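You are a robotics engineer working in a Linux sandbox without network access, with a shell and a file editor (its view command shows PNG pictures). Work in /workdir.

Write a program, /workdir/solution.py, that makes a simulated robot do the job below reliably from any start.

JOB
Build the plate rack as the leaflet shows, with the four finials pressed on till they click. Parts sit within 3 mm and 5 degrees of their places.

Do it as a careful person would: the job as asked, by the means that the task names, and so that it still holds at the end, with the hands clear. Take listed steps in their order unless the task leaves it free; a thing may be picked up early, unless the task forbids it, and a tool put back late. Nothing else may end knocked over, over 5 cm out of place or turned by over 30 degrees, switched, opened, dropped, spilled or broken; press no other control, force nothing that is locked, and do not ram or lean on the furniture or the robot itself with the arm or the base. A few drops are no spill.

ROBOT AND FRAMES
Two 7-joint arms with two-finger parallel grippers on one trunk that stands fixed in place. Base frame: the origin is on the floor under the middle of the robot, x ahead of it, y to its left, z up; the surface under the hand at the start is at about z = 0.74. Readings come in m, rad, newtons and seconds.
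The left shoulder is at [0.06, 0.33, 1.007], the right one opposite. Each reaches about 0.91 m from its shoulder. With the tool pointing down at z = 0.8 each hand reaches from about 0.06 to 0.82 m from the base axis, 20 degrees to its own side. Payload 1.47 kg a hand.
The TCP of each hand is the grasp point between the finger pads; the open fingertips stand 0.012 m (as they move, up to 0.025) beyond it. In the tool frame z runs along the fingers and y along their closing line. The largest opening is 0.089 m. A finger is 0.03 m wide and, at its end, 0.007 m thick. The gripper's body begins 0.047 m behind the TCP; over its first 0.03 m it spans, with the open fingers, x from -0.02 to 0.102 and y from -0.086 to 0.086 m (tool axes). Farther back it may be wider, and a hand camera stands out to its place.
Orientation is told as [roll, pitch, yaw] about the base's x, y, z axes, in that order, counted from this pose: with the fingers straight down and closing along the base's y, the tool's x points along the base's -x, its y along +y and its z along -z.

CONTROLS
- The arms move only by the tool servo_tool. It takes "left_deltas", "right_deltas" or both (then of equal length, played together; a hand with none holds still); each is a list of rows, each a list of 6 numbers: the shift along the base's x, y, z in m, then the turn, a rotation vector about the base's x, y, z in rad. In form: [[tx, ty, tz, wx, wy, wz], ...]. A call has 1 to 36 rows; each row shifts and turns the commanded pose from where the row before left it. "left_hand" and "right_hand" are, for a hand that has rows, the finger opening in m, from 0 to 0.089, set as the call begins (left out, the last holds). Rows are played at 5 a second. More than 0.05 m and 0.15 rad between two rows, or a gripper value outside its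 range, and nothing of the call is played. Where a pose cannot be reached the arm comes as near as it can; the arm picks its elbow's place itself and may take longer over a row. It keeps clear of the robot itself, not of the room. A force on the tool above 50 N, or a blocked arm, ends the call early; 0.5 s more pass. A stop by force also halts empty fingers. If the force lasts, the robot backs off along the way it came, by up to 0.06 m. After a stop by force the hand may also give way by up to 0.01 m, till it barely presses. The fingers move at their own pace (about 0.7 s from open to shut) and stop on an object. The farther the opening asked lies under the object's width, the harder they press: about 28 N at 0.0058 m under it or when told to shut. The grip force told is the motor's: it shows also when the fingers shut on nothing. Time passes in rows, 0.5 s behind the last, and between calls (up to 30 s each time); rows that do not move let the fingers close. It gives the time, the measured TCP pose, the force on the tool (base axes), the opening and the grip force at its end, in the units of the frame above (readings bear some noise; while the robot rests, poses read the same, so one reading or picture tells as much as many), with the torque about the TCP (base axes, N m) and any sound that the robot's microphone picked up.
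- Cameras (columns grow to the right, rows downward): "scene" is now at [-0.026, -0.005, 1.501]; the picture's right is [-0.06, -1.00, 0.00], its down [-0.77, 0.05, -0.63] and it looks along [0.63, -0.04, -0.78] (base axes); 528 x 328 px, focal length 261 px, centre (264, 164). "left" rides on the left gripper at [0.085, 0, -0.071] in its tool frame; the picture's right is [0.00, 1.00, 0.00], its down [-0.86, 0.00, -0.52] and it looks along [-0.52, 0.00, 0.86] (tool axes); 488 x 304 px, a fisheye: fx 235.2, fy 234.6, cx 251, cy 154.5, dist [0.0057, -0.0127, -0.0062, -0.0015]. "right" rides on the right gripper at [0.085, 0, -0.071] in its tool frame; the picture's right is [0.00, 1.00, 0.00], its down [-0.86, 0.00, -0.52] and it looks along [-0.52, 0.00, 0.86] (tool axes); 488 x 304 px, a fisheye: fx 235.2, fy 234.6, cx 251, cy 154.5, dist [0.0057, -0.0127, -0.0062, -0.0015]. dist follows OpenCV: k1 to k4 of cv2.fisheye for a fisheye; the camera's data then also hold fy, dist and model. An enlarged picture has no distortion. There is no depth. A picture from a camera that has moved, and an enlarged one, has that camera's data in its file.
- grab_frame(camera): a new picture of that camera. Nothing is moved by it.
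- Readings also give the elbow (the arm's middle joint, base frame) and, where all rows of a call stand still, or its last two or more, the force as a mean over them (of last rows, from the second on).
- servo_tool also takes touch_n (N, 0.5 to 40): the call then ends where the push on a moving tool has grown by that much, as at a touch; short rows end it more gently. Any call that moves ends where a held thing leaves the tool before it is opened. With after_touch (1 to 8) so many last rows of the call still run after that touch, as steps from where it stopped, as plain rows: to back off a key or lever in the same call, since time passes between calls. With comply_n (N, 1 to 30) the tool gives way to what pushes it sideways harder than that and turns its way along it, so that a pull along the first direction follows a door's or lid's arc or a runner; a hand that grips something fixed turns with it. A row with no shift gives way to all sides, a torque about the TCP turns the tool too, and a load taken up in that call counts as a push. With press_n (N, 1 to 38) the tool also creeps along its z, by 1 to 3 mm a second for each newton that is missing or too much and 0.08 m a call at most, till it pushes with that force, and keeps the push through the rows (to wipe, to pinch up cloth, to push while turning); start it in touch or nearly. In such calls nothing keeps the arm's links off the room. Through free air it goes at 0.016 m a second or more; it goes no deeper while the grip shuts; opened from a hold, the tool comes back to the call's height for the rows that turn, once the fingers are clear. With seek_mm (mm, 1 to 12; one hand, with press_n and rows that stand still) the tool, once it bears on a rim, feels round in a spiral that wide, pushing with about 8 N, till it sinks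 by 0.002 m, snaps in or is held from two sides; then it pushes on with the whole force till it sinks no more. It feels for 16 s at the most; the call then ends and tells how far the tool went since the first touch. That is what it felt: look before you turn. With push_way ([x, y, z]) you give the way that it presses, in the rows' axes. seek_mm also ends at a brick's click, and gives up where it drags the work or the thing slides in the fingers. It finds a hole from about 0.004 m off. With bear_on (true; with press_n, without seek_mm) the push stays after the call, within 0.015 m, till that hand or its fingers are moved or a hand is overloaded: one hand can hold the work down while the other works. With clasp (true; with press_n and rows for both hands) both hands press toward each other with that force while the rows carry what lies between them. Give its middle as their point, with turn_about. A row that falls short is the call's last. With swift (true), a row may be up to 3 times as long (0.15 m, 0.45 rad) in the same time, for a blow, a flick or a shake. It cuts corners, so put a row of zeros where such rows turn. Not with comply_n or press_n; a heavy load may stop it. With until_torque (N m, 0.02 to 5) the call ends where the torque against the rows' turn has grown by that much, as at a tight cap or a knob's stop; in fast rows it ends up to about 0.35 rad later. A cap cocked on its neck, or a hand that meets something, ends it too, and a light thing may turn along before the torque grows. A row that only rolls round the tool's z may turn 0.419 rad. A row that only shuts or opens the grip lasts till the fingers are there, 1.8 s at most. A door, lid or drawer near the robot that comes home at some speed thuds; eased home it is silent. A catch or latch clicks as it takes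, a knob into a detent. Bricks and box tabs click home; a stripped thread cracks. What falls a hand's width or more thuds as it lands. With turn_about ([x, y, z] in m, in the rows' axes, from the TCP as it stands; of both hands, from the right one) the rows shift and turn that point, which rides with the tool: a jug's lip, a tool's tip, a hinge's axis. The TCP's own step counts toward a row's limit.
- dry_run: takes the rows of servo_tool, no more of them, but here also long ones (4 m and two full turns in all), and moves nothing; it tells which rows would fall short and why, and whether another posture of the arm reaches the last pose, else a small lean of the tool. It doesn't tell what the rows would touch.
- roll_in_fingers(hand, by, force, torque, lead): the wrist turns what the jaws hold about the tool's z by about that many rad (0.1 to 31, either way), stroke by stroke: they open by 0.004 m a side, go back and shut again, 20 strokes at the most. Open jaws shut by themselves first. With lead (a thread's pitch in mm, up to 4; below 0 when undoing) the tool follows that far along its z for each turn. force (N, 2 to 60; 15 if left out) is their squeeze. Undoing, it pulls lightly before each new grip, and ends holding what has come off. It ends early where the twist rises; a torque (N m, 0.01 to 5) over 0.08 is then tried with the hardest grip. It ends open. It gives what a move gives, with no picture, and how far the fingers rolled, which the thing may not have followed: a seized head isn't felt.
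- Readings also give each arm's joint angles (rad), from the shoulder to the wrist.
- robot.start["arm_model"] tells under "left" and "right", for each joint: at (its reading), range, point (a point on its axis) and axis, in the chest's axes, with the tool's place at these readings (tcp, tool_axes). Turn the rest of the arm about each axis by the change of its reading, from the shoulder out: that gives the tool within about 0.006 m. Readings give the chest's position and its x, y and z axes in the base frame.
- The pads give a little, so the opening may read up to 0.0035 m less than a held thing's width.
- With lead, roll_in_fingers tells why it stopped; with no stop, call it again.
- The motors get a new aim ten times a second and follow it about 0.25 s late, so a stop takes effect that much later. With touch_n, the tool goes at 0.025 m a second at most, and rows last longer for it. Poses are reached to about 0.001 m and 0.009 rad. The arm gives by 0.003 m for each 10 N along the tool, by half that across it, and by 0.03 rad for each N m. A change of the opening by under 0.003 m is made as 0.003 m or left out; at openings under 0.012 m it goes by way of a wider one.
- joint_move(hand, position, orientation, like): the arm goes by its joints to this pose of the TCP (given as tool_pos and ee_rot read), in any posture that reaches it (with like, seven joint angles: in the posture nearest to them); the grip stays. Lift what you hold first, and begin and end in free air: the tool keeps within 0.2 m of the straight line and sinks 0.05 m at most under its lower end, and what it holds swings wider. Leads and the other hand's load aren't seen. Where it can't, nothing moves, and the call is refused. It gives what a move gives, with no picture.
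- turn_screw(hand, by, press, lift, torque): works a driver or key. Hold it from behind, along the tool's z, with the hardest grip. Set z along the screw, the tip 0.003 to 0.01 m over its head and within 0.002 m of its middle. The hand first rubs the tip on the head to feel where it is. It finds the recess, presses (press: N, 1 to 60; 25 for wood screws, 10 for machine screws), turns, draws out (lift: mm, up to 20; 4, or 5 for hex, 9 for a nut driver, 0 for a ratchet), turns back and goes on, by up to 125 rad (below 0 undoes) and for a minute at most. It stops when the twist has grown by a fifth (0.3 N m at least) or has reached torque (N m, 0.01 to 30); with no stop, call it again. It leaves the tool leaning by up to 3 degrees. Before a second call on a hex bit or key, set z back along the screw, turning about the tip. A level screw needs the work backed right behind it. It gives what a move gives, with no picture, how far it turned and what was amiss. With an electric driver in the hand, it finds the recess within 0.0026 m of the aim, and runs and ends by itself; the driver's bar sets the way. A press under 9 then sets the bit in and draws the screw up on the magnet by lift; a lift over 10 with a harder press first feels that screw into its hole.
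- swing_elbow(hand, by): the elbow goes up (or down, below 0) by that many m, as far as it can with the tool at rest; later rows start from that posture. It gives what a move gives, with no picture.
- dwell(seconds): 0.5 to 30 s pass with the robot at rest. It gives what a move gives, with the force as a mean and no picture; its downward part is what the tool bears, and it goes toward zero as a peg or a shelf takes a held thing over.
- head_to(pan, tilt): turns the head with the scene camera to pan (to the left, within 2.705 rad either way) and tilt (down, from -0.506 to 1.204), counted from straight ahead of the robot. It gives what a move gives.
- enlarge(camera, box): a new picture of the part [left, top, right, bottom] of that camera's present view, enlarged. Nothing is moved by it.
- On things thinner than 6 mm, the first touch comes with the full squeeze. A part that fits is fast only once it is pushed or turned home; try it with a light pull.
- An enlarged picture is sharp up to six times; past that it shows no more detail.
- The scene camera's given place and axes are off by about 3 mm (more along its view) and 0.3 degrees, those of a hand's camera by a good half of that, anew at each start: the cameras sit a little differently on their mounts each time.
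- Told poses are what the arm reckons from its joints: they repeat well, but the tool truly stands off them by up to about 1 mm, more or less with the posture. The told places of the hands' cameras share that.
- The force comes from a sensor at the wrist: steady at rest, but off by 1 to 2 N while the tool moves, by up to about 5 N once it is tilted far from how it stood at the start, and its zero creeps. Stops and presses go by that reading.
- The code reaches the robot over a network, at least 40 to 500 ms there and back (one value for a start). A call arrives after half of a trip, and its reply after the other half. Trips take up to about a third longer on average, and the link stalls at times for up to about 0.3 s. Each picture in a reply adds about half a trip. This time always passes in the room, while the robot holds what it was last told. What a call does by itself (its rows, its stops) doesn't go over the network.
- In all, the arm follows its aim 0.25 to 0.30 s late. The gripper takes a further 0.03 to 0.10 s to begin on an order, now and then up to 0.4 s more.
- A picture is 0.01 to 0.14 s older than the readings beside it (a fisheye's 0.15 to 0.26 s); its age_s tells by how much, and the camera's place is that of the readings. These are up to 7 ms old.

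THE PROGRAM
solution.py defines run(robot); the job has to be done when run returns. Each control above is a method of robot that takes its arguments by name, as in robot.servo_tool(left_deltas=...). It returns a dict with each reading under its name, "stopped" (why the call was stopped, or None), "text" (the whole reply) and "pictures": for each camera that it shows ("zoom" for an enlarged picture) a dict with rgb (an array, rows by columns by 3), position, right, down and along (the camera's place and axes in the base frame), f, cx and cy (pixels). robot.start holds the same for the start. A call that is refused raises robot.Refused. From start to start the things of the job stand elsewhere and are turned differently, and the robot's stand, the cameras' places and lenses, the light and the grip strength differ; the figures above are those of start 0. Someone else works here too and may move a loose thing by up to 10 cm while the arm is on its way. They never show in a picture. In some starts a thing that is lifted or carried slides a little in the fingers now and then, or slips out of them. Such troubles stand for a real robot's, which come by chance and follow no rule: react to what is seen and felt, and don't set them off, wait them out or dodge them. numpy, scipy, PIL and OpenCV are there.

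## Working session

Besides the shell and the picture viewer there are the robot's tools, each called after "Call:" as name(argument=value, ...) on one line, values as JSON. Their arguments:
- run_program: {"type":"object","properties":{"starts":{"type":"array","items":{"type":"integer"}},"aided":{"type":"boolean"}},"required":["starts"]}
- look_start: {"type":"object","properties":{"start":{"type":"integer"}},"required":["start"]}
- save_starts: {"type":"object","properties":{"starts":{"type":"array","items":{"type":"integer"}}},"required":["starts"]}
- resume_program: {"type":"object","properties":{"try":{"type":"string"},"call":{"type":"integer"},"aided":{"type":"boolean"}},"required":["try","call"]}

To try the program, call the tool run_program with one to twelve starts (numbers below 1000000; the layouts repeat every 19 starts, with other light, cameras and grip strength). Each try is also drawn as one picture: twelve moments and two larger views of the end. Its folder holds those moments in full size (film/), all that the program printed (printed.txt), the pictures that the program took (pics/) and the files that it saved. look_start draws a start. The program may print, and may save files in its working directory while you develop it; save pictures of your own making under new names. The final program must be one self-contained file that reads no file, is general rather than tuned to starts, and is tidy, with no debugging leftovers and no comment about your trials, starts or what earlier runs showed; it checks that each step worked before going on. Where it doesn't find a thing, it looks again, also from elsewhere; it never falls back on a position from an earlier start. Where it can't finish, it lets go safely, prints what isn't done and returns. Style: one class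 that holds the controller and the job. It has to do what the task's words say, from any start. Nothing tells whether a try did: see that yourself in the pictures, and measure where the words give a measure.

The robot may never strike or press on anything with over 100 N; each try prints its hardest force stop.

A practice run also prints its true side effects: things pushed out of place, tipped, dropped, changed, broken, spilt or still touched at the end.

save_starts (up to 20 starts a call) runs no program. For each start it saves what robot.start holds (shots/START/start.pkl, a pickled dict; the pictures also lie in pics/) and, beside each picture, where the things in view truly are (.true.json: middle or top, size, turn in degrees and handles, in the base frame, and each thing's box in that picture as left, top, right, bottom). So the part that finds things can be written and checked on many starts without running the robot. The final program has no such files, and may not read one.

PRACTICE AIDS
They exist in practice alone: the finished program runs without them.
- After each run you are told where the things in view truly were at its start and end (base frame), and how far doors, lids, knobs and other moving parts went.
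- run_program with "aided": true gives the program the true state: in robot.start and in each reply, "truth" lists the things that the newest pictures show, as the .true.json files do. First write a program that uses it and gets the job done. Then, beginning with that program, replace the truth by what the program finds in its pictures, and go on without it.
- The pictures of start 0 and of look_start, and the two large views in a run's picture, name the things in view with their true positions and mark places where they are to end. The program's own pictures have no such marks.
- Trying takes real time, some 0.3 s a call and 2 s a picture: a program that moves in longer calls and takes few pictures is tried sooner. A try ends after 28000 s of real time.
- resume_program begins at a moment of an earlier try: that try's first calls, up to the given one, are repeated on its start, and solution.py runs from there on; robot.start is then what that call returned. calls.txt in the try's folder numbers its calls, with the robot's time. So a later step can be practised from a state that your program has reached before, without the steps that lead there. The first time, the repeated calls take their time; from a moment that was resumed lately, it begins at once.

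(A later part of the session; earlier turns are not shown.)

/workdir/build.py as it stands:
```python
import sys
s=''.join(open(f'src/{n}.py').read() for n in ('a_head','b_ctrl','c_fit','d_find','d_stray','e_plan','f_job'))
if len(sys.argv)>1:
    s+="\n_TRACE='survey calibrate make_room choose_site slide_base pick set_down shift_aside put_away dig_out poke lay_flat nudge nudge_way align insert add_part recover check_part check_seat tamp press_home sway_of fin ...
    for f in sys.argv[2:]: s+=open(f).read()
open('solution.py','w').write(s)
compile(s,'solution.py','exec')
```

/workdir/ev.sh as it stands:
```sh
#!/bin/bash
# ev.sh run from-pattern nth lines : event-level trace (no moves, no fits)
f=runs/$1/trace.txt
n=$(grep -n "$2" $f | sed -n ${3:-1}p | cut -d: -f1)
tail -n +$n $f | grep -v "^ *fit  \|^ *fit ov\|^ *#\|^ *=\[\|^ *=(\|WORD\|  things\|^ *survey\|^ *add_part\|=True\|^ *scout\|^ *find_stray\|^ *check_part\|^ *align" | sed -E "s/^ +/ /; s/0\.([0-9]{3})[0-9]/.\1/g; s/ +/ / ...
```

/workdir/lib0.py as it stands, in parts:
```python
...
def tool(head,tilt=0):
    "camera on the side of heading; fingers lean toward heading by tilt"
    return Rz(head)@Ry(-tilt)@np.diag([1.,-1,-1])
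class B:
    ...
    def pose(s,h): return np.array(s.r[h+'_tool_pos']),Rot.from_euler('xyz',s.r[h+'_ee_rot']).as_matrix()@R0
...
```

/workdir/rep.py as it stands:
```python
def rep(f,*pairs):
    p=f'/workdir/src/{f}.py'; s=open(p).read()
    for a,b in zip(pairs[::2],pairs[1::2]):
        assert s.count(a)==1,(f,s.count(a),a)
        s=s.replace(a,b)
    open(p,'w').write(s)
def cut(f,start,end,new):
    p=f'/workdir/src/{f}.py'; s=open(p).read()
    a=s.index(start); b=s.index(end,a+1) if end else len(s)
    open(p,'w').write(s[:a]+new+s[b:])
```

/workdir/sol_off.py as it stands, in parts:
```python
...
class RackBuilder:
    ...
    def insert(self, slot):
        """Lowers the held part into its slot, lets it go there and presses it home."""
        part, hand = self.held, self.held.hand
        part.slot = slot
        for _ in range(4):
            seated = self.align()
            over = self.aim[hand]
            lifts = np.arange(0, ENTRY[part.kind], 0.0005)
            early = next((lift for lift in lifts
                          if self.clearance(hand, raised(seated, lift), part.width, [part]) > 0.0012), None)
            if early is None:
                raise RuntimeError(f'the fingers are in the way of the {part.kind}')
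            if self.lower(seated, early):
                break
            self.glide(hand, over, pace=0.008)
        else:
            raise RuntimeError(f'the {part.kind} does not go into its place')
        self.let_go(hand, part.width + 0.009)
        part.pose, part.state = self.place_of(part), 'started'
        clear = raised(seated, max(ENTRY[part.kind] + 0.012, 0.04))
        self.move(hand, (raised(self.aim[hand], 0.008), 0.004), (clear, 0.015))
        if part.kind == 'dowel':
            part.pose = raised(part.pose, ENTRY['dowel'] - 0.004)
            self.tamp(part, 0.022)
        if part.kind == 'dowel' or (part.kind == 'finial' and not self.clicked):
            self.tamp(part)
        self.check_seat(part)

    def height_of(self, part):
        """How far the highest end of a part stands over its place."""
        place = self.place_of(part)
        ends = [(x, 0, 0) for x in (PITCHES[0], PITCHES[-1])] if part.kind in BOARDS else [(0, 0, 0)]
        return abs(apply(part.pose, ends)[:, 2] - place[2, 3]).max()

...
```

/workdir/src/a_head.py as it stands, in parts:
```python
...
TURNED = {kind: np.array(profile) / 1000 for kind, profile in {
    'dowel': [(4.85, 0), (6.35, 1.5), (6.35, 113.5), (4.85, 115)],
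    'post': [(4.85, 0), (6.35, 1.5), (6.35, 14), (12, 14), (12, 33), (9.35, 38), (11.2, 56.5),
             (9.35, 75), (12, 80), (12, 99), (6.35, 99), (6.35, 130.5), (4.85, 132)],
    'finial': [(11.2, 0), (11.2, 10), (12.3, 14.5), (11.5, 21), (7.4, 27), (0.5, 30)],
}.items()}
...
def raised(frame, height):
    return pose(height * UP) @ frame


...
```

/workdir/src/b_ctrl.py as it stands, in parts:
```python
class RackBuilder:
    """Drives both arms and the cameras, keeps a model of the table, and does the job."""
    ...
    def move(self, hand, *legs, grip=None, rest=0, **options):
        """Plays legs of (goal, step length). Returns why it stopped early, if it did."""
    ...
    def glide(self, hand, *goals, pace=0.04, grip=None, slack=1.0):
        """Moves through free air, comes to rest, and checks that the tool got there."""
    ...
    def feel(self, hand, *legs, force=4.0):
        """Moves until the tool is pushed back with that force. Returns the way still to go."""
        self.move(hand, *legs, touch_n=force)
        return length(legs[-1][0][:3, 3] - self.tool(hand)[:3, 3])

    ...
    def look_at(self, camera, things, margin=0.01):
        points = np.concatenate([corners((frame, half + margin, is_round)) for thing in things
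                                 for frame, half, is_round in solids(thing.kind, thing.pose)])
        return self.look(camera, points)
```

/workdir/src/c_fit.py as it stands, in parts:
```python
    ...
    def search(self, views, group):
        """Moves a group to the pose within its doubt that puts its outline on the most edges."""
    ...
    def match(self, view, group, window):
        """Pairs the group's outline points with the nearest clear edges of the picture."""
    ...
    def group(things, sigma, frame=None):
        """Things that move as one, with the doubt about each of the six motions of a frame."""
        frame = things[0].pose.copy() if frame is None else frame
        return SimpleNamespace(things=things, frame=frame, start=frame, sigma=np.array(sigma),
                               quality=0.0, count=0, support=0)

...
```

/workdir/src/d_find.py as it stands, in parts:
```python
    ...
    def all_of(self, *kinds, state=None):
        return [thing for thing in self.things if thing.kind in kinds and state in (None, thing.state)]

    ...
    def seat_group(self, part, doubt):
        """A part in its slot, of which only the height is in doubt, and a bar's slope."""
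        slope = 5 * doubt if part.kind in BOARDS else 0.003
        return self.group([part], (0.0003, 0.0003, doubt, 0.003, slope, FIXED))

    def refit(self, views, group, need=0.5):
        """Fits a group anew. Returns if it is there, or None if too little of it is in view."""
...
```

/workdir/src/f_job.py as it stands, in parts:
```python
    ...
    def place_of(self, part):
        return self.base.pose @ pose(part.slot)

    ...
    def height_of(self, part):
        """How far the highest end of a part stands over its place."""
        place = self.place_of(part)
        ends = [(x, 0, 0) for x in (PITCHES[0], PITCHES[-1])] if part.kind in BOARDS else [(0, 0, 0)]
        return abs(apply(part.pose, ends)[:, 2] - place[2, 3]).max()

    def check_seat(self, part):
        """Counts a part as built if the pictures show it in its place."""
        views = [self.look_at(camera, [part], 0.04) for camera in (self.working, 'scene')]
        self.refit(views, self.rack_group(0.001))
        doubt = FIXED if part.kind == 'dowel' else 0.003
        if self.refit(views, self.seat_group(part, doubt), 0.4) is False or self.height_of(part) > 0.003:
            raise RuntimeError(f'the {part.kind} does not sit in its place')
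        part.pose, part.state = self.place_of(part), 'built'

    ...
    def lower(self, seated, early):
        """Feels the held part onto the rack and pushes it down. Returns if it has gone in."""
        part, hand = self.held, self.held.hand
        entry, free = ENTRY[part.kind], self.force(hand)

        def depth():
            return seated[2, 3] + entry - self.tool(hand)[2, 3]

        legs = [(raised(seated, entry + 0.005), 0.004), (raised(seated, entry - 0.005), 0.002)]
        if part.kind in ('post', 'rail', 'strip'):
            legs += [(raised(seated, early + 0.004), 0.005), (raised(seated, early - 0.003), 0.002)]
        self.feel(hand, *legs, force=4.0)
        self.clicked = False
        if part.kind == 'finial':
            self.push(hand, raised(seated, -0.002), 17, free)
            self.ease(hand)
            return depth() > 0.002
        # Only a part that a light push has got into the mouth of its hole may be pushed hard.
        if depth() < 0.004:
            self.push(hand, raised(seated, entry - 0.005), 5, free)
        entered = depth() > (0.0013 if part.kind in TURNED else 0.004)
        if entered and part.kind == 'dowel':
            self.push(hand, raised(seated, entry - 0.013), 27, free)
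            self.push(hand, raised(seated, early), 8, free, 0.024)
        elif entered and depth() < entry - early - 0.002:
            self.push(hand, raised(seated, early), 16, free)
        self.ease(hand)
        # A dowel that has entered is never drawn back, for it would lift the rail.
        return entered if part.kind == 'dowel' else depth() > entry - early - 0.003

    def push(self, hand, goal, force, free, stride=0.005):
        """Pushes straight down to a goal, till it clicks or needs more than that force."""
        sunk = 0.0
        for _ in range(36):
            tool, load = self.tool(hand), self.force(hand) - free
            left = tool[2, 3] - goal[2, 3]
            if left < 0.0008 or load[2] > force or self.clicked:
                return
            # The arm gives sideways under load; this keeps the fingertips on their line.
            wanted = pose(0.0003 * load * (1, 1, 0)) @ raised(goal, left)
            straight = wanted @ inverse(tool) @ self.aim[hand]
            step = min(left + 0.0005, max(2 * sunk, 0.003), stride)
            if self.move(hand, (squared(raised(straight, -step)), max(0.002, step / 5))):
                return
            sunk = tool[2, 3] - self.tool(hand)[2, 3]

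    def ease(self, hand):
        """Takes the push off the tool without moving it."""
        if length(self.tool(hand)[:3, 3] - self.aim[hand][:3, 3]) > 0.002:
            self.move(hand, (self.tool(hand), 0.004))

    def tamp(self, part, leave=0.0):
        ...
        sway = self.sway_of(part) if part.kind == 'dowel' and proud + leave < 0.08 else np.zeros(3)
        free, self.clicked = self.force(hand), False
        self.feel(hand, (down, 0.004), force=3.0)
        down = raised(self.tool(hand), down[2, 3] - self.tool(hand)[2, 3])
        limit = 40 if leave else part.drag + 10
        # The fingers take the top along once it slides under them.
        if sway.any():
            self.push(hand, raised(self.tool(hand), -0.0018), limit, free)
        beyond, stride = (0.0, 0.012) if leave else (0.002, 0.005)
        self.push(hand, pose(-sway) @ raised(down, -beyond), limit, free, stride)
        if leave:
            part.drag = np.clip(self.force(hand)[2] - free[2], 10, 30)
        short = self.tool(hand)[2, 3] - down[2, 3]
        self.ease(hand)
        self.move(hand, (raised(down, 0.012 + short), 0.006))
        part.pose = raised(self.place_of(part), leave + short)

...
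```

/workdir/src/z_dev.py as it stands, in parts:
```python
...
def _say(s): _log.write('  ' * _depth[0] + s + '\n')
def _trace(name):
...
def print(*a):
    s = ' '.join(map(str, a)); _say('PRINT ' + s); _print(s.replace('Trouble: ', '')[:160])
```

View /workdir/runs/028_start133/ov008.jpg

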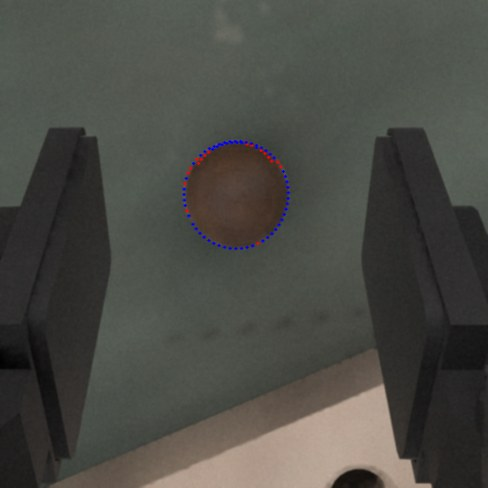

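```bash
cd /workdir; cat > ed20.py <<'E'
from rep import *
rep('f_job','''        entered = depth() > (0.0013 if part.kind in TURNED else 0.004)
        if entered and part.kind == 'dowel':
''','''        entered = depth() > {'post': 0.0013, 'dowel': 0.0005}.get(part.kind, 0.004)
        if part.kind == 'dowel' and (entered := entered or self.has_caught_rail()):
''','''    def push(self, hand, goal, force, free, stride=0.005):''','''    def has_caught_rail(self):
        """Lifts the held dowel a little, looks if the rail comes along, and lowers it again."""
        hand, touching = self.held.hand, self.tool(self.held.hand)
        rail = next(rail for rail in self.all_of('rail') if rail.slot[1] == self.held.slot[1])
        self.move(hand, (raised(touching, 0.006), 0.002), rest=2)
        views = [self.look_at(camera, [rail]) for camera in (hand, 'scene')]
        stayed = self.refit(views, self.seat_group(rail, 0.005)) and self.height_of(rail) < 0.003
        rail.pose = self.place_of(rail)
        self.feel(hand, (touching, 0.002))
        return not stayed

    def push(self, hand, goal, force, free, stride=0.005):''',
'''        if self.refit(views, self.seat_group(part, doubt), 0.4) is False or self.height_of(part) > 0.003:
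''','''        allowed = 0.005 if part.kind == 'finial' and self.clicked else 0.003
        if self.refit(views, self.seat_group(part, doubt), 0.4) is False or self.height_of(part) > allowed:
''')
E
python3 ed20.py; cat mkres.py; ls runs/028_start136/st*.pkl | head -12; sed -n '300,308p' runs/028_start136/calls.txt | cut -c1-150; sed -n '/def lower/,/def has_caught/p' src/f_job.py
```

```text
# mkres.py state.pkl [code] : dev solution that resumes from a pickled controller state
import sys,base64,zlib,subprocess
subprocess.run(['python3','build.py','dev'],check=True)
b=base64.b64encode(zlib.compress(open(sys.argv[1],'rb').read())).decode()
code=sys.argv[2] if len(sys.argv)>2 else 'S.assemble()'
open('solution.py','a').write(f'''
def _run(robot):
    import base64, zlib
    st = _pk.loads(zlib.decompress(base64.b64decode("{b}")))
    S = RackBuilder(SimpleNamespace(start=dict(st['now'], pictures=st['lens'])))
    S.__dict__.update(st); S.robot = robot
    {code}
''')
300 505.2 s servo_tool
301 506.3 s servo_tool
302 507.4 s servo_tool
303 509.3 s servo_tool
304 510.8 s servo_tool
305 511.1 s enlarge
306 511.4 s enlarge
307 515.7 s servo_tool
308 516.0 s enlarge
    def lower(self, seated, early):
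        """Feels the held part onto the rack and pushes it down. Returns if it has gone in."""
        part, hand = self.held, self.held.hand
        entry, free = ENTRY[part.kind], self.force(hand)

        def depth():
            return seated[2, 3] + entry - self.tool(hand)[2, 3]

        legs = [(raised(seated, entry + 0.005), 0.004), (raised(seated, entry - 0.005), 0.002)]
        if part.kind in ('post', 'rail', 'strip'):
            legs += [(raised(seated, early + 0.004), 0.005), (raised(seated, early - 0.003), 0.002)]
        self.feel(hand, *legs, force=4.0)
        self.clicked = False
        if part.kind == 'finial':
            self.push(hand, raised(seated, -0.002), 17, free)
            self.ease(hand)
            return depth() > 0.002
        # Only a part that a light push has got into the mouth of its hole may be pushed hard.
        if depth() < 0.004:
            self.push(hand, raised(seated, entry - 0.005), 5, free)
        entered = depth() > {'post': 0.0013, 'dowel': 0.0005}.get(part.kind, 0.004)
        if part.kind == 'dowel' and (entered := entered or self.has_caught_rail()):
            self.push(hand, raised(seated, entry - 0.013), 27, free)
            self.push(hand, raised(seated, early), 8, free, 0.024)
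        elif entered and depth() < entry - early - 0.002:
            self.push(hand, raised(seated, early), 16, free)
        self.ease(hand)
        # A dowel that has entered is never drawn back, for it would lift the rail.
        return entered if part.kind == 'dowel' else depth() > entry - early - 0.003

    def has_caught_rail(self):ls: cannot access 'runs/028_start136/st*.pkl': No such file or directory
```

```bash
cd /workdir; cat > ed21.py <<'E'
from rep import *
cut('f_job','''        entered = depth() > {'post': 0.0013''','''    def has_caught_rail''','''        if part.kind == 'dowel':
            # A dowel that has entered is never drawn back, for it would carry the rail off.
            if depth() < 0.0005 and not self.has_caught_rail():
                return False
            self.push(hand, raised(seated, entry - 0.013), 27, free)
            self.push(hand, raised(seated, early), 8, free, 0.024)
        elif (0.0013 if part.kind == 'post' else 0.004) < depth() < entry - early - 0.002:
            self.push(hand, raised(seated, early), 16, free)
        self.ease(hand)
        return part.kind == 'dowel' or depth() > entry - early - 0.003

''')
E
python3 ed21.py
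cat > inject6.py <<'E'

_align = RackBuilder.align
def _align2(S):
    seated = _align(S); part = S.held
    if part.kind == 'dowel':
        n = len(S.all_of('dowel', state='built'))
        done = S.__dict__.setdefault('_done', set())
        if n not in done:
            done.add(n)
            if n % 2:
                d = S.base.pose[:3, :3] @ (0.011, 0, -0.0015)
                _say('INJECT miss'); seated = pose(d) @ seated
                S.glide(part.hand, pose(d * (1, 1, 0)) @ S.aim[part.hand], pace=0.005)
            else:
                _say('INJECT shallow'); seated = raised(seated, -0.004)
    return seated
RackBuilder.align = _align2
_trace('has_caught_rail')
_add = RackBuilder.add_part
def _add2(S, kind):
    if kind == 'strip': raise SystemError('enough')
    return _add(S, kind)
RackBuilder.add_part = _add2
E
python3 build.py dev inject6.py
```

```text
(no output)
```

Call:
run_program(starts=[136,8], aided=true)

```text
start 136: the program ran to its end; ended at 1548 s after 980 calls; force stops 0; side effects: none; picture: runs/029_start136/film.png
truly, at the start (base frame, m): plate rack base middle [0.591, -0.078, 0.751], turned 90.0 degrees; corner post middle [0.603, 0.319, 0.818], turned -90.0 degrees; corner post middle [0.603, 0.273, 0.818], turned -90.0 degrees; corner post middle [0.603, 0.227, 0.818], turned -90.0 degrees; corner post middle [0.603, 0.181, 0.818], turned -90.0 degrees; dowel middle [0.555, 0.319, 0.804], turned -90.0 degrees; dowel middle [0.555, 0.273, 0.804], turned -90.0 degrees; dowel middle [0.555, 0.227, 0.804], turned -90.0 degrees; dowel middle [0.555, 0.181, 0.804], turned -90.0 degrees; dowel middle [0.507, 0.319, 0.804], turned -90.0 degrees; dowel middle [0.507, 0.273, 0.804], turned -90.0 degrees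; dowel middle [0.507, 0.227, 0.804], turned -90.0 degrees; dowel middle [0.507, 0.181, 0.804], turned -90.0 degrees; drilled top rail middle [0.615, -0.273, 0.76], turned 0.0 degrees; walnut cap strip middle [0.576, -0.395, 0.756], turned 2.0 degrees; drilled top rail middle [0.615, -0.331, 0.76], turned 0.0 degrees
truly, at the end (base frame, m): plate rack base middle [0.563, -0.065, 0.751], turned 90.0 degrees; corner post middle [0.514, 0.06, 0.814], turned -120.0 degrees; corner post middle [0.513, -0.19, 0.814], turned -133.0 degrees; corner post middle [0.614, 0.059, 0.814], turned -105.0 degrees; corner post middle [0.613, -0.19, 0.814], turned -127.0 degrees; dowel middle [0.514, 0.009, 0.805], turned -123.0 degrees; dowel middle [0.514, -0.041, 0.805], turned -121.0 degrees; dowel middle [0.514, -0.09, 0.805], turned -122.0 degrees; dowel middle [0.614, 0.01, 0.805], turned -105.0 degrees; dowel middle [0.613, -0.04, 0.805], turned -121.0 degrees; dowel middle [0.514, -0.14, 0.805], turned 35.0 degrees; dowel middle [0.613, -0.091, 0.806], turned -119.0 degrees; dowel middle [0.613, -0.141, 0.805], turned -123.0 degrees; drilled top rail middle [0.514, -0.066, 0.855], turned 90.0 degrees; walnut cap strip middle [0.576, -0.395, 0.756], turned 2.0 degrees; drilled top rail middle [0.614, -0.066, 0.855], turned 90.0 degrees
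a post slipped out of the fingers.
a rail slipped out of the fingers.
a dowel slipped out of the fingers.
 "solution.py", line 2602, in _add2
    if kind == 'strip': raise SystemError('enough')
                        ^^^^^^^^^^^^^^^^^^^^^^^^^^^
SystemError: enough

real 2562 cpu 107 MB 419

start 8: the program ran to its end; ended at 1519 s after 1043 calls; force stops 0; side effects: none; picture: runs/029_start8/film.png
truly, at the start (base frame, m): plate rack base middle [0.634, 0.025, 0.751], turned -96.0 degrees; corner post middle [0.603, 0.369, 0.818], turned -90.0 degrees; corner post middle [0.603, 0.323, 0.818], turned -90.0 degrees; corner post middle [0.603, 0.277, 0.818], turned -90.0 degrees; corner post middle [0.603, 0.231, 0.818], turned -90.0 degrees; dowel middle [0.555, 0.369, 0.804], turned -90.0 degrees; dowel middle [0.555, 0.323, 0.804], turned -90.0 degrees; dowel middle [0.555, 0.277, 0.804], turned -90.0 degrees; dowel middle [0.555, 0.231, 0.804], turned -90.0 degrees; dowel middle [0.507, 0.369, 0.804], turned -90.0 degrees; dowel middle [0.507, 0.323, 0.804], turned -90.0 degrees; dowel middle [0.507, 0.277, 0.804], turned -90.0 degrees; dowel middle [0.507, 0.231, 0.804], turned -90.0 degrees; drilled top rail middle [0.584, -0.216, 0.76], turned -6.0 degrees; walnut cap strip middle [0.612, -0.335, 0.756], turned 3.0 degrees; drilled top rail middle [0.615, -0.281, 0.76], turned 0.0 degrees
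truly, at the end (base frame, m): plate rack base middle [0.636, 0.024, 0.751], turned -96.0 degrees; corner post middle [0.599, 0.153, 0.814], turned -111.0 degrees; corner post middle [0.574, -0.096, 0.814], turned -128.0 degrees; corner post middle [0.698, 0.143, 0.814], turned -100.0 degrees; corner post middle [0.673, -0.105, 0.814], turned -114.0 degrees; dowel middle [0.594, 0.103, 0.805], turned -118.0 degrees; dowel middle [0.589, 0.054, 0.805], turned -115.0 degrees; dowel middle [0.584, 0.004, 0.805], turned -114.0 degrees; dowel middle [0.579, -0.046, 0.805], turned -115.0 degrees; dowel middle [0.694, 0.094, 0.806], turned -117.0 degrees; dowel middle [0.688, 0.044, 0.805], turned -113.0 degrees; dowel middle [0.683, -0.006, 0.805], turned -117.0 degrees; dowel middle [0.678, -0.056, 0.805], turned -118.0 degrees; drilled top rail middle [0.587, 0.028, 0.855], turned 84.0 degrees; walnut cap strip middle [0.612, -0.335, 0.756], turned 3.0 degrees; drilled top rail middle [0.686, 0.019, 0.855], turned 84.0 degrees
 "solution.py", line 2602, in _add2
    if kind == 'strip': raise SystemError('enough')
                        ^^^^^^^^^^^^^^^^^^^^^^^^^^^
SystemError: enough

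real 2702 cpu 76 MB 317
```

```bash
cd /workdir; for r in 136 8; do echo == $r; grep -A16 INJECT runs/029_start$r/trace.txt | grep -E "INJECT|has_caught|^ +=(True|False)|rail q|TRUTH rail" | cut -c1-150; done; ./ev.sh 029_start8 has_caught 2 22 170
```

```text
== 136
    INJECT shallow
    has_caught_rail  t=444
      TRUTH rail [ 0.613 -0.065  0.859] y90 t2 [0.847, 0.871]
      fit ov060 rail q0.90 n345 d[-0.  -0.1  3.4  0.6 30.6  0. ]
      =True
    INJECT miss
    has_caught_rail  t=570
      fit ov070 rail q0.92 n344 d[ 0.   0.  -0.4 -0.   3.6  0. ]
      =False
    INJECT shallow
    has_caught_rail  t=788
      TRUTH rail [ 0.513 -0.065  0.859] y90 t2 [0.847, 0.871]
      fit ov097 rail q0.96 n162 d[-0.1 -0.2  3.1  0.5 27.6  0. ]
      =True
    INJECT miss
    has_caught_rail  t=919
      fit ov107 rail q0.84 n323 d[ 0.1  0.  -0.2  0.9 -0.5 -0. ]
      =False
    INJECT shallow
    has_caught_rail  t=1069
      fit ov119 rail q0.81 n337 d[ -0.2  -0.    4.5   0.6 -20.5  -0. ]
      =True
    INJECT miss
    has_caught_rail  t=1179
      fit ov129 rail q0.84 n320 d[ 0.   0.  -0.2  0.2  2.2  0. ]
      =False
    INJECT shallow
    has_caught_rail  t=1321
      TRUTH rail [ 0.514 -0.065  0.86 ] y90 t0 [0.851, 0.869]
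      fit ov141 rail q0.83 n332 d[ 0.   0.   4.6 -0.4 -5.4 -0. ]
      =True
    INJECT miss
    has_caught_rail  t=1447
      fit ov151 rail q0.83 n321 d[-0.   0.   0.2 -0.6 -0.3 -0. ]
      =False
== 8
    INJECT shallow
    has_caught_rail  t=268
      TRUTH rail [0.683 0.022 0.859] y84 t2 [0.847, 0.871]
      fit ov035 rail q0.92 n338 d[ 0.2  0.1  3.1  0.  25.6 -0. ]
      =True
    INJECT miss
    has_caught_rail  t=382
      fit ov045 rail q0.85 n330 d[ 0.1  0.  -0.6  0.3 -2.3 -0. ]
      =False
    INJECT shallow
    has_caught_rail  t=664
      TRUTH rail [0.685 0.02  0.861] y84 t0 [0.852, 0.869]
      fit ov061 rail q0.91 n347 d[-0.2 -0.   4.8 -0.1 -5.1  0. ]
      =True
    INJECT miss
    has_caught_rail  t=918
      fit ov075 rail q0.90 n310 d[-0.2 -0.  -0.1  0.1 -0.5  0. ]
      =False
    INJECT shallow
    has_caught_rail  t=1049
      TRUTH rail [0.586 0.029 0.859] y84 t2 [0.847, 0.871]
      fit ov087 rail q0.87 n293 d[-0.3  0.   3.3  0.  27.8  0. ]
      =True
    INJECT miss
    has_caught_rail  t=1174
      fit ov097 rail q0.87 n335 d[-0.   0.1 -0.5 -0.1 -0.9 -0. ]
      =False
    INJECT shallow
    has_caught_rail  t=1306
      fit ov109 rail q0.88 n342 d[ -0.3   0.1   5.   -0.4 -19.9  -0. ]
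      =True
    INJECT miss
    has_caught_rail  t=1427
      fit ov119 rail q0.88 n318 d[-0.2  0.  -0.4 -0.  -1.4 -0. ]
      =False
 has_caught_rail
 T dowel [0.681 0.005 0.926] y-116 t0 [0.869, 0.984]
 =False
 T dowel [ 0.767 -0.056 0.935] y-116 t0 [0.877, 0.993]
 T dowel [ 0.681 -0.005 0.917] y-116 t1 [0.859, 0.974]
 T dowel [ 0.681 -0.004 0.914] y-117 t0 [0.856, 0.972]
 press_home dowel@[.680 -.004 .859 y84.3 l0.0]
 tamp dowel@[.680 -.004 .859 y84.3 l0.0] .055
 T dowel [ 0.681 -0.005 0.908] y-117 t1 [0.851, 0.966]
 T dowel [ 0.681 -0.004 0.901] y-116 t1 [0.844, 0.959]
 T dowel [ 0.681 -0.004 0.89 ] y-117 t1 [0.832, 0.948]
 T dowel [ 0.681 -0.005 0.877] y-117 t1 [0.82, 0.935]
 T dowel [ 0.682 -0.004 0.866] y-117 t1 [0.808, 0.924]
 T dowel [ 0.682 -0.004 0.858] y-117 t2 [0.801, 0.916]
 tamp dowel@[.680 -.004 .801 y84.3 l0.0] .019
 sway_of dowel@[.680 -.004 .801 y84.3 l0.0]
 T dowel [ 0.682 -0.004 0.854] y-117 t1 [0.796, 0.912]
 T dowel [ 0.682 -0.004 0.848] y-117 t1 [0.79, 0.905]
 T dowel [ 0.682 -0.004 0.836] y-117 t0 [0.778, 0.894]
 T dowel [ 0.682 -0.004 0.823] y-117 t0 [0.765, 0.881]
 tamp dowel@[.680 -.004 .766 y84.3 l0.0]
 sway_of dowel@[.680 -.004 .766 y84.3 l0.0]
```

```bash
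cd /workdir; cat > aud.py <<'E'
import glob,re,numpy as np,collections
P=lambda d:(len(d),np.percentile(d,[0,1,5,50,95,99,100]).round(1).tolist())
D=collections.defaultdict(list)
call=re.compile(r'\s*#\d+ (\w) n\d+ \S* *\[(\S+) (\S+) (\S+) h\S+ t(\S+)\] F\[ *(\S+) +(\S+) +(\S+) *\]')
for f in sorted(glob.glob('runs/02[0-9]_start*/trace.txt')):
    L=open(f).read().split('\n'); kind=None; snaps=0; fin=0
    for i,l in enumerate(L):
        m=re.match(r'\s*check_seat (\w+)@',l)
        if m:
            g=re.search(r'q(\S+) n(\d+) d\[ *(\S+) +(\S+) +(\S+) +(\S+) +(\S+) +(\S+) *\]',L[i+2])
            if g:
                D['seat dz '+m.group(1)].append(abs(float(g.group(5)))+125*abs(float(g.group(7)))/1000*(m.group(1) in('rail','strip'))); D['seat q100 '+m.group(1)].append(100*float(g.group(1)))
            if m.group(1)=='finial':
                j=i
                while not L[j].lstrip().startswith('insert'): j-=1
                if not any('snap' in k for k in L[j:i]): print('no snap',f,i)
            if m.group(1)=='dowel':
                z=float(re.search(r'@\[\S+ \S+ (\S+)',l).group(1)); D['dowel short'].append(1000*(z-table-.008))
        m=re.match(r'\s*table (\S+)',l)
        if m: table=float(m.group(1)); D['table'].append(1000*(table-.74))
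        if 'heard: snap' in l:
            for k in L[i+1:i+4]:
                c=call.match(k)
                if c:
                    D['snap F'].append(float(c.group(8)))
                    j=i
                    while not re.match(r'\s*(tamp|=\[)',L[j]): j-=1
                    if 'tamp' in L[j]: D['snap tamp dz'].append(1000*(float(c.group(4))-table-.161-.0243))
                    else: D['snap hand dz'].append(1000*(float(c.group(4))-float(L[j].split()[2])))
                    break
for k in sorted(D): print(k,P(D[k]))
E
python3 aud.py; cat runs/02[0-9]_start*/trace.txt | grep "PRINT Trouble" | grep -v INJ | sed 's/PRINT Trouble: //' | cut -c1-70 | sort | uniq -c | sort -rn
```

```text
no snap runs/024_start97/trace.txt 1913
dowel short (333, [-2.6, -2.0, -1.2, -0.2, 0.9, 1.2, 1.5])
seat dz dowel (333, [0.0, 0.0, 0.0, 0.0, 0.0, 0.0, 0.0])
seat dz finial (136, [0.0, 0.0, 0.0, 0.4, 1.7, 2.9, 3.4])
seat dz post (182, [0.0, 0.0, 0.0, 0.5, 1.4, 1.7, 1.9])
seat dz rail (90, [0.0, 0.1, 0.1, 0.5, 1.3, 1.7, 1.8])
seat dz strip (96, [0.1, 0.2, 0.2, 1.1, 15.0, 15.2, 15.2])
seat q100 dowel (333, [64.0, 69.0, 74.6, 85.0, 94.0, 97.7, 100.0])
seat q100 finial (136, [64.0, 64.7, 69.8, 82.0, 94.0, 97.6, 100.0])
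seat q100 post (182, [57.0, 72.0, 75.0, 84.0, 90.0, 92.2, 94.0])
seat q100 rail (90, [84.0, 84.0, 86.4, 92.0, 95.0, 96.0, 96.0])
seat q100 strip (96, [77.0, 78.9, 91.5, 97.0, 99.0, 99.0, 100.0])
snap F (160, [5.7, 6.5, 8.5, 14.7, 21.1, 22.4, 23.0])
snap hand dz (137, [-2.0, -1.6, -0.7, 0.1, 0.8, 1.2, 1.6])
snap tamp dz (23, [-1.8, -1.8, -1.8, -0.2, 0.8, 0.9, 0.9])
table (46, [-1.7, -1.3, -0.9, 0.0, 0.7, 1.4, 1.9])
     56 no hand gets at a finial.
     26 no hand gets at a dowel.
     23 a dowel is nowhere to be seen.
     20 the strip does not sit in its place.
     13 the dowel in the hand and the rack cannot be made out.
     11 the right hand did not reach its place.
     11 a finial is not where it was seen.
     10 the left hand did not reach its place.
     10 the dowel does not go down.
      8 a dowel slipped out of the fingers.
      7 a finial slipped out of the fingers.
      7 a finial is nowhere to be seen.
      7 a dowel is not where it was seen.
      6 a post slipped out of the fingers.
      5 no hand gets at a post.
      4 the fingers did not close on a strip.
      4 a strip slipped out of the fingers.
      4 a rail slipped out of the fingers.
      3 there is no free way for the left hand.
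      3 the fingers did not close on a dowel.
      2 the post in the hand and the rack cannot be made out.
      2 the hand cannot hold the strip over its place.
      2 the finial does not sit in its place.
      2 the fingers met something on their way to a finial.
      2 the fingers met something on their way to a dowel.
      1 the fingers missed the holes of the base.
      1 the fingers did not close on a finial.
      1 a strip is not where it was seen.
      1 a finial cannot be taken where it lies.
      1 a dowel cannot be taken where it lies.
```

```bash
cd /workdir; sed -n '1884,1916p' runs/024_start97/trace.txt | cut -c1-150; grep -c "heard: snap" runs/024_start97/trace.txt; grep -c "check_seat finial" runs/024_start97/trace.txt
```

```text
    align  t=2190
      #1174 l n10  [0.5538 -0.1356 0.9268 h-43.0 t34.7] F[-1.   1.4  0.4] o0.0247 j[-1.6, -0.6, 2.3, 1.8, 1.0]  
      fit ov187 base q0.80 n340 d[ 0.2  0.2  0.  -0.  -0.   1.4] | finial q0.93 n60 d[ 0.   0.  -0.1  0.3  6.4  0.2]
      #1177 l n3  [0.5538 -0.1357 0.9225 h-43.0 t34.4] F[-1.1  1.7  0.1] o0.0247 j[-1.6, -0.6, 2.3, 1.8, 1.0]  
      =[0.5538 -0.1352 0.9044 h-43.1 t34.2]
    #1178 l n8 T4.0 [0.5540 -0.1354 0.9085 h-43.0 t34.4] F[-0.9  1.4  0.2] o0.0247 j[-1.7, -0.6, 2.3, 1.8, 1.0]  
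    #1179 l n2  [0.5532 -0.1355 0.9060 h-43.1 t34.5] F[-0.5  1.6  2.2] o0.0247 j[-1.7, -0.6, 2.4, 1.8, 1.0]  
    #1180 l n3  [0.5545 -0.1358 0.9060 h-42.9 t34.6] F[-1.8  1.5  7.3] o0.0247 j[-1.7, -0.6, 2.3, 1.8, 1.0]  
    #1181 l n2  [0.5545 -0.1358 0.9059 h-42.9 t34.5] F[-1.5  1.5 10.3] o0.0247 j[-1.7, -0.6, 2.3, 1.8, 1.0]  
    #1182 l n2  [0.5548 -0.1353 0.9058 h-43.4 t34.5] F[-1.3  1.1 13.2] o0.0247 j[-1.7, -0.6, 2.4, 1.8, 1.0]  
    #1183 l n2  [0.5548 -0.1355 0.9058 h-43.0 t34.4] F[-1.5  1.1 17.1] o0.0247 j[-1.7, -0.6, 2.3, 1.8, 1.0]  
    #1184 l n2  [0.5544 -0.1354 0.9056 h-43.0 t34.7] F[-1.1  1.4 20.1] o0.0247 j[-1.7, -0.6, 2.3, 1.8, 1.0]  
    #1185 l n5  [0.5537 -0.1360 0.9057 h-42.9 t34.8] F[-0.7  1.8  1.5] o0.0247 j[-1.7, -0.6, 2.3, 1.8, 1.0]  
    #1186 l n1  [0.5542 -0.1360 0.9049 h-42.9 t34.7] F[-1.1  1.4  0. ] o0.0341 j[-1.7, -0.6, 2.3, 1.8, 1.0]  
    #1187 l n5  [0.5538 -0.1358 0.9355 h-42.9 t34.7] F[-1.1  1.4  0.1] o0.0341 j[-1.6, -0.6, 2.3, 1.8, 0.9]  
    press_home finial@[0.5587 -0.1394 0.8729 y83.5 l0.0] t=2208
      tamp finial@[0.5587 -0.1394 0.8729 y83.5 l0.0] t=2208
        #1188 l n23  [0.2497 0.5601 1.0505 h28.7 t0.1] F[ 0.7 -0.3  0.3] o0.0341 j[-1.0, -0.6, 0.1, 2.4, 0.0]  
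        #1189 l n23  [0.5565 -0.1380 0.9335 h-43.0 t5.9] F[0.4 0.  0. ] o0.0 j[0.3, 0.9, 0.9, 1.1, -0.7]  
        #1190 l n2 T3.0 [0.5559 -0.1379 0.9276 h-43.0 t5.9] F[ 0.5 -0.1  0.5] o0.0 j[0.3, 0.9, 0.9, 1.1, -0.7]  
        #1191 l n2  [0.5563 -0.1382 0.9268 h-43.0 t6.0] F[0.2 0.3 3. ] o0.0 j[0.3, 0.9, 0.9, 1.1, -0.7]  
        #1192 l n2  [0.5562 -0.1379 0.9266 h-43.1 t6.2] F[ 0.4 -0.3  5.4] o0.0 j[0.3, 0.9, 0.9, 1.1, -0.7]  
        #1193 l n2  [0.5563 -0.1382 0.9265 h-43.0 t6.0] F[0.4 0.4 8. ] o0.0 j[0.3, 0.9, 0.9, 1.1, -0.7]  
        #1194 l n1  [0.5563 -0.1383 0.9264 h-43.0 t6.2] F[0.2 0.4 9.9] o0.0 j[0.3, 0.9, 0.9, 1.1, -0.7]  
        #1195 l n1  [0.5556 -0.1378 0.9261 h-43.5 t5.9] F[ 0.8 -0.2 12.2] o0.0 j[0.3, 0.9, 0.9, 1.1, -0.7]  
        #1196 l n1  [0.5560 -0.1382 0.9260 h-42.8 t6.0] F[ 0.1  0.4 13.2] o0.0 j[0.3, 0.9, 0.9, 1.1, -0.7]  
        #1197 l n1  [0.5559 -0.1380 0.9260 h-42.8 t5.9] F[ 0.3  0.1 14.5] o0.0 j[0.3, 0.9, 0.9, 1.1, -0.7]  
        #1198 l n1  [0.5563 -0.1385 0.9259 h-43.2 t6.2] F[-0.2  0.7 16.6] o0.0 j[0.3, 0.9, 0.9, 1.1, -0.7]  
        #1199 l n4  [0.5558 -0.1381 0.9267 h-43.2 t6.3] F[ 0.6 -0.2  1.4] o0.0 j[0.2, 0.9, 0.9, 1.1, -0.7]  
        #1200 l n3  [0.5551 -0.1378 0.9381 h-43.2 t6.3] F[0.5 0.2 0. ] o0.0 j[0.2, 0.9, 0.9, 1.1, -0.7]  
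    check_seat finial@[0.5587 -0.1394 0.8717 y83.5 l0.0] t=2229
      fit ov188 base q0.86 n815 d[-0.4 -0.2 -0.  -0.  -0.   1. ]
      fit ov189 finial q0.84 n87 d[-0.1 -0.   2.4 -0.  -0.2 -0. ]
3
4
```

```bash
cd /workdir; cat > ed22.py <<'E'
from rep import *
rep('f_job','''        beyond, stride = (0.0, 0.012) if leave else (0.002, 0.005)
''','''        # The last press aims well past the seat, so that it ends on the full force or on a click.
        beyond, stride = (0.0, 0.012) if leave else (0.006, 0.005)
''','''        self.feel(hand, *legs, force=4.0)
        self.clicked = False
''','''        self.clicked = False
        self.feel(hand, *legs, force=4.0)
''','''            self.push(hand, raised(seated, -0.002), 17, free)
''','''            self.push(hand, raised(seated, -0.003), 17, free)
''')
E
python3 ed22.py; grep -n "def push" -A16 src/f_job.py; grep -h -A1 "heard" runs/02[0-9]_start*/trace.txt | grep SOUND | sort | uniq -c | sort -rn | head; for f in runs/02[0-9]_start*/trace.txt; do a=$(grep -c "heard: snap" $f); b=$(grep -c "The rack is built" $f); g=$(grep -c GAVEUP $f); [ $b = 1 ] && [ $g = 0 ] && [ $a != 4 ] && echo $f $a; done
```

```text
456:    def push(self, hand, goal, force, free, stride=0.005):
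457-        """Pushes straight down to a goal, till it clicks or needs more than that force."""
458-        sunk = 0.0
459-        for _ in range(36):
460-            tool, load = self.tool(hand), self.force(hand) - free
461-            left = tool[2, 3] - goal[2, 3]
462-            if left < 0.0008 or load[2] > force or self.clicked:
463-                return
464-            # The arm gives sideways under load; this keeps the fingertips on their line.
465-            wanted = pose(0.0003 * load * (1, 1, 0)) @ raised(goal, left)
466-            straight = wanted @ inverse(tool) @ self.aim[hand]
467-            step = min(left + 0.0005, max(2 * sunk, 0.003), stride)
468-            if self.move(hand, (squared(raised(straight, -step)), max(0.002, step / 5))):
469-                return
470-            sunk = tool[2, 3] - self.tool(hand)[2, 3]
471-
472-    def ease(self, hand):
    114     SOUND heard: snap
     44     SOUND heard: thud
     22         SOUND heard: snap
      8       SOUND heard: thud
      3   SOUND heard: thud
      1     SOUND heard: thud, thud
runs/024_start85/trace.txt 5
runs/025_start104/trace.txt 5
runs/026_start115/trace.txt 5
runs/026_start116/trace.txt 5
runs/026_start117/trace.txt 5
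runs/026_start118/trace.txt 5
runs/026_start119/trace.txt 5
runs/026_start120/trace.txt 5
runs/026_start121/trace.txt 5
runs/028_start131/trace.txt 5
runs/028_start132/trace.txt 5
runs/028_start133/trace.txt 5
runs/028_start134/trace.txt 5
runs/028_start135/trace.txt 5
runs/028_start137/trace.txt 5
runs/028_start138/trace.txt 5
runs/028_start139/trace.txt 5
```

```bash
cd /workdir && ls && ls runs | tail -5 && wc -l src/*.py
```

```text
aud.py
ball.py
ball2.py
bef.sh
build.py
cases.py
data
dcol.py
dd.py
dep2.py
depth.py
dpl.py
drop.py
dshow.py
dst.py
dst2.py
dstat.py
dv.py
dv2.py
e1.py
e2.py
e3.py
e4.py
ed1.py
ed10.py
ed11.py
ed12.py
ed13.py
ed14.py
ed15.py
ed16.py
ed17.py
ed18.py
ed19.py
ed2.py
ed20.py
ed21.py
ed22.py
ed3.py
ed4.py
ed5.py
ed6.py
ed7.py
ed8.py
ed9.py
ev.sh
forces.py
hv.py
inject.py
inject2.py
inject3.py
inject4.py
inject5.py
inject6.py
kin.py
l1.txt
l2.txt
lib0.py
m.png
m0.png
m1.png
m2.png
mkres.py
mock.py
mock2.py
mont.py
n1.py
n2.py
n3.py
n4.py
o0.png
o9.png
pics
pre.sh
probe1.py
rep.py
runs
seg.sh
shots
show.py
sol_off.py
solution.py
src
src_bak_ctx10
src_bak_ctx5
src_bak_ctx6
src_bak_ctx7
src_bak_ctx8
src_bak_ctx9
start0
t1.py
t2.py
t3.py
t4.py
t5.py
t6.py
t7.py
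t8.py
tr.sh
trace.txt
vt.py
world.py
028_start137
028_start138
028_start139
029_start136
029_start8
   520 src/a_head.py
   198 src/b_ctrl.py
   191 src/c_fit.py
   268 src/d_find.py
   259 src/d_stray.py
   389 src/e_plan.py
   650 src/f_job.py
   105 src/z_dev.py
  2580 total
```

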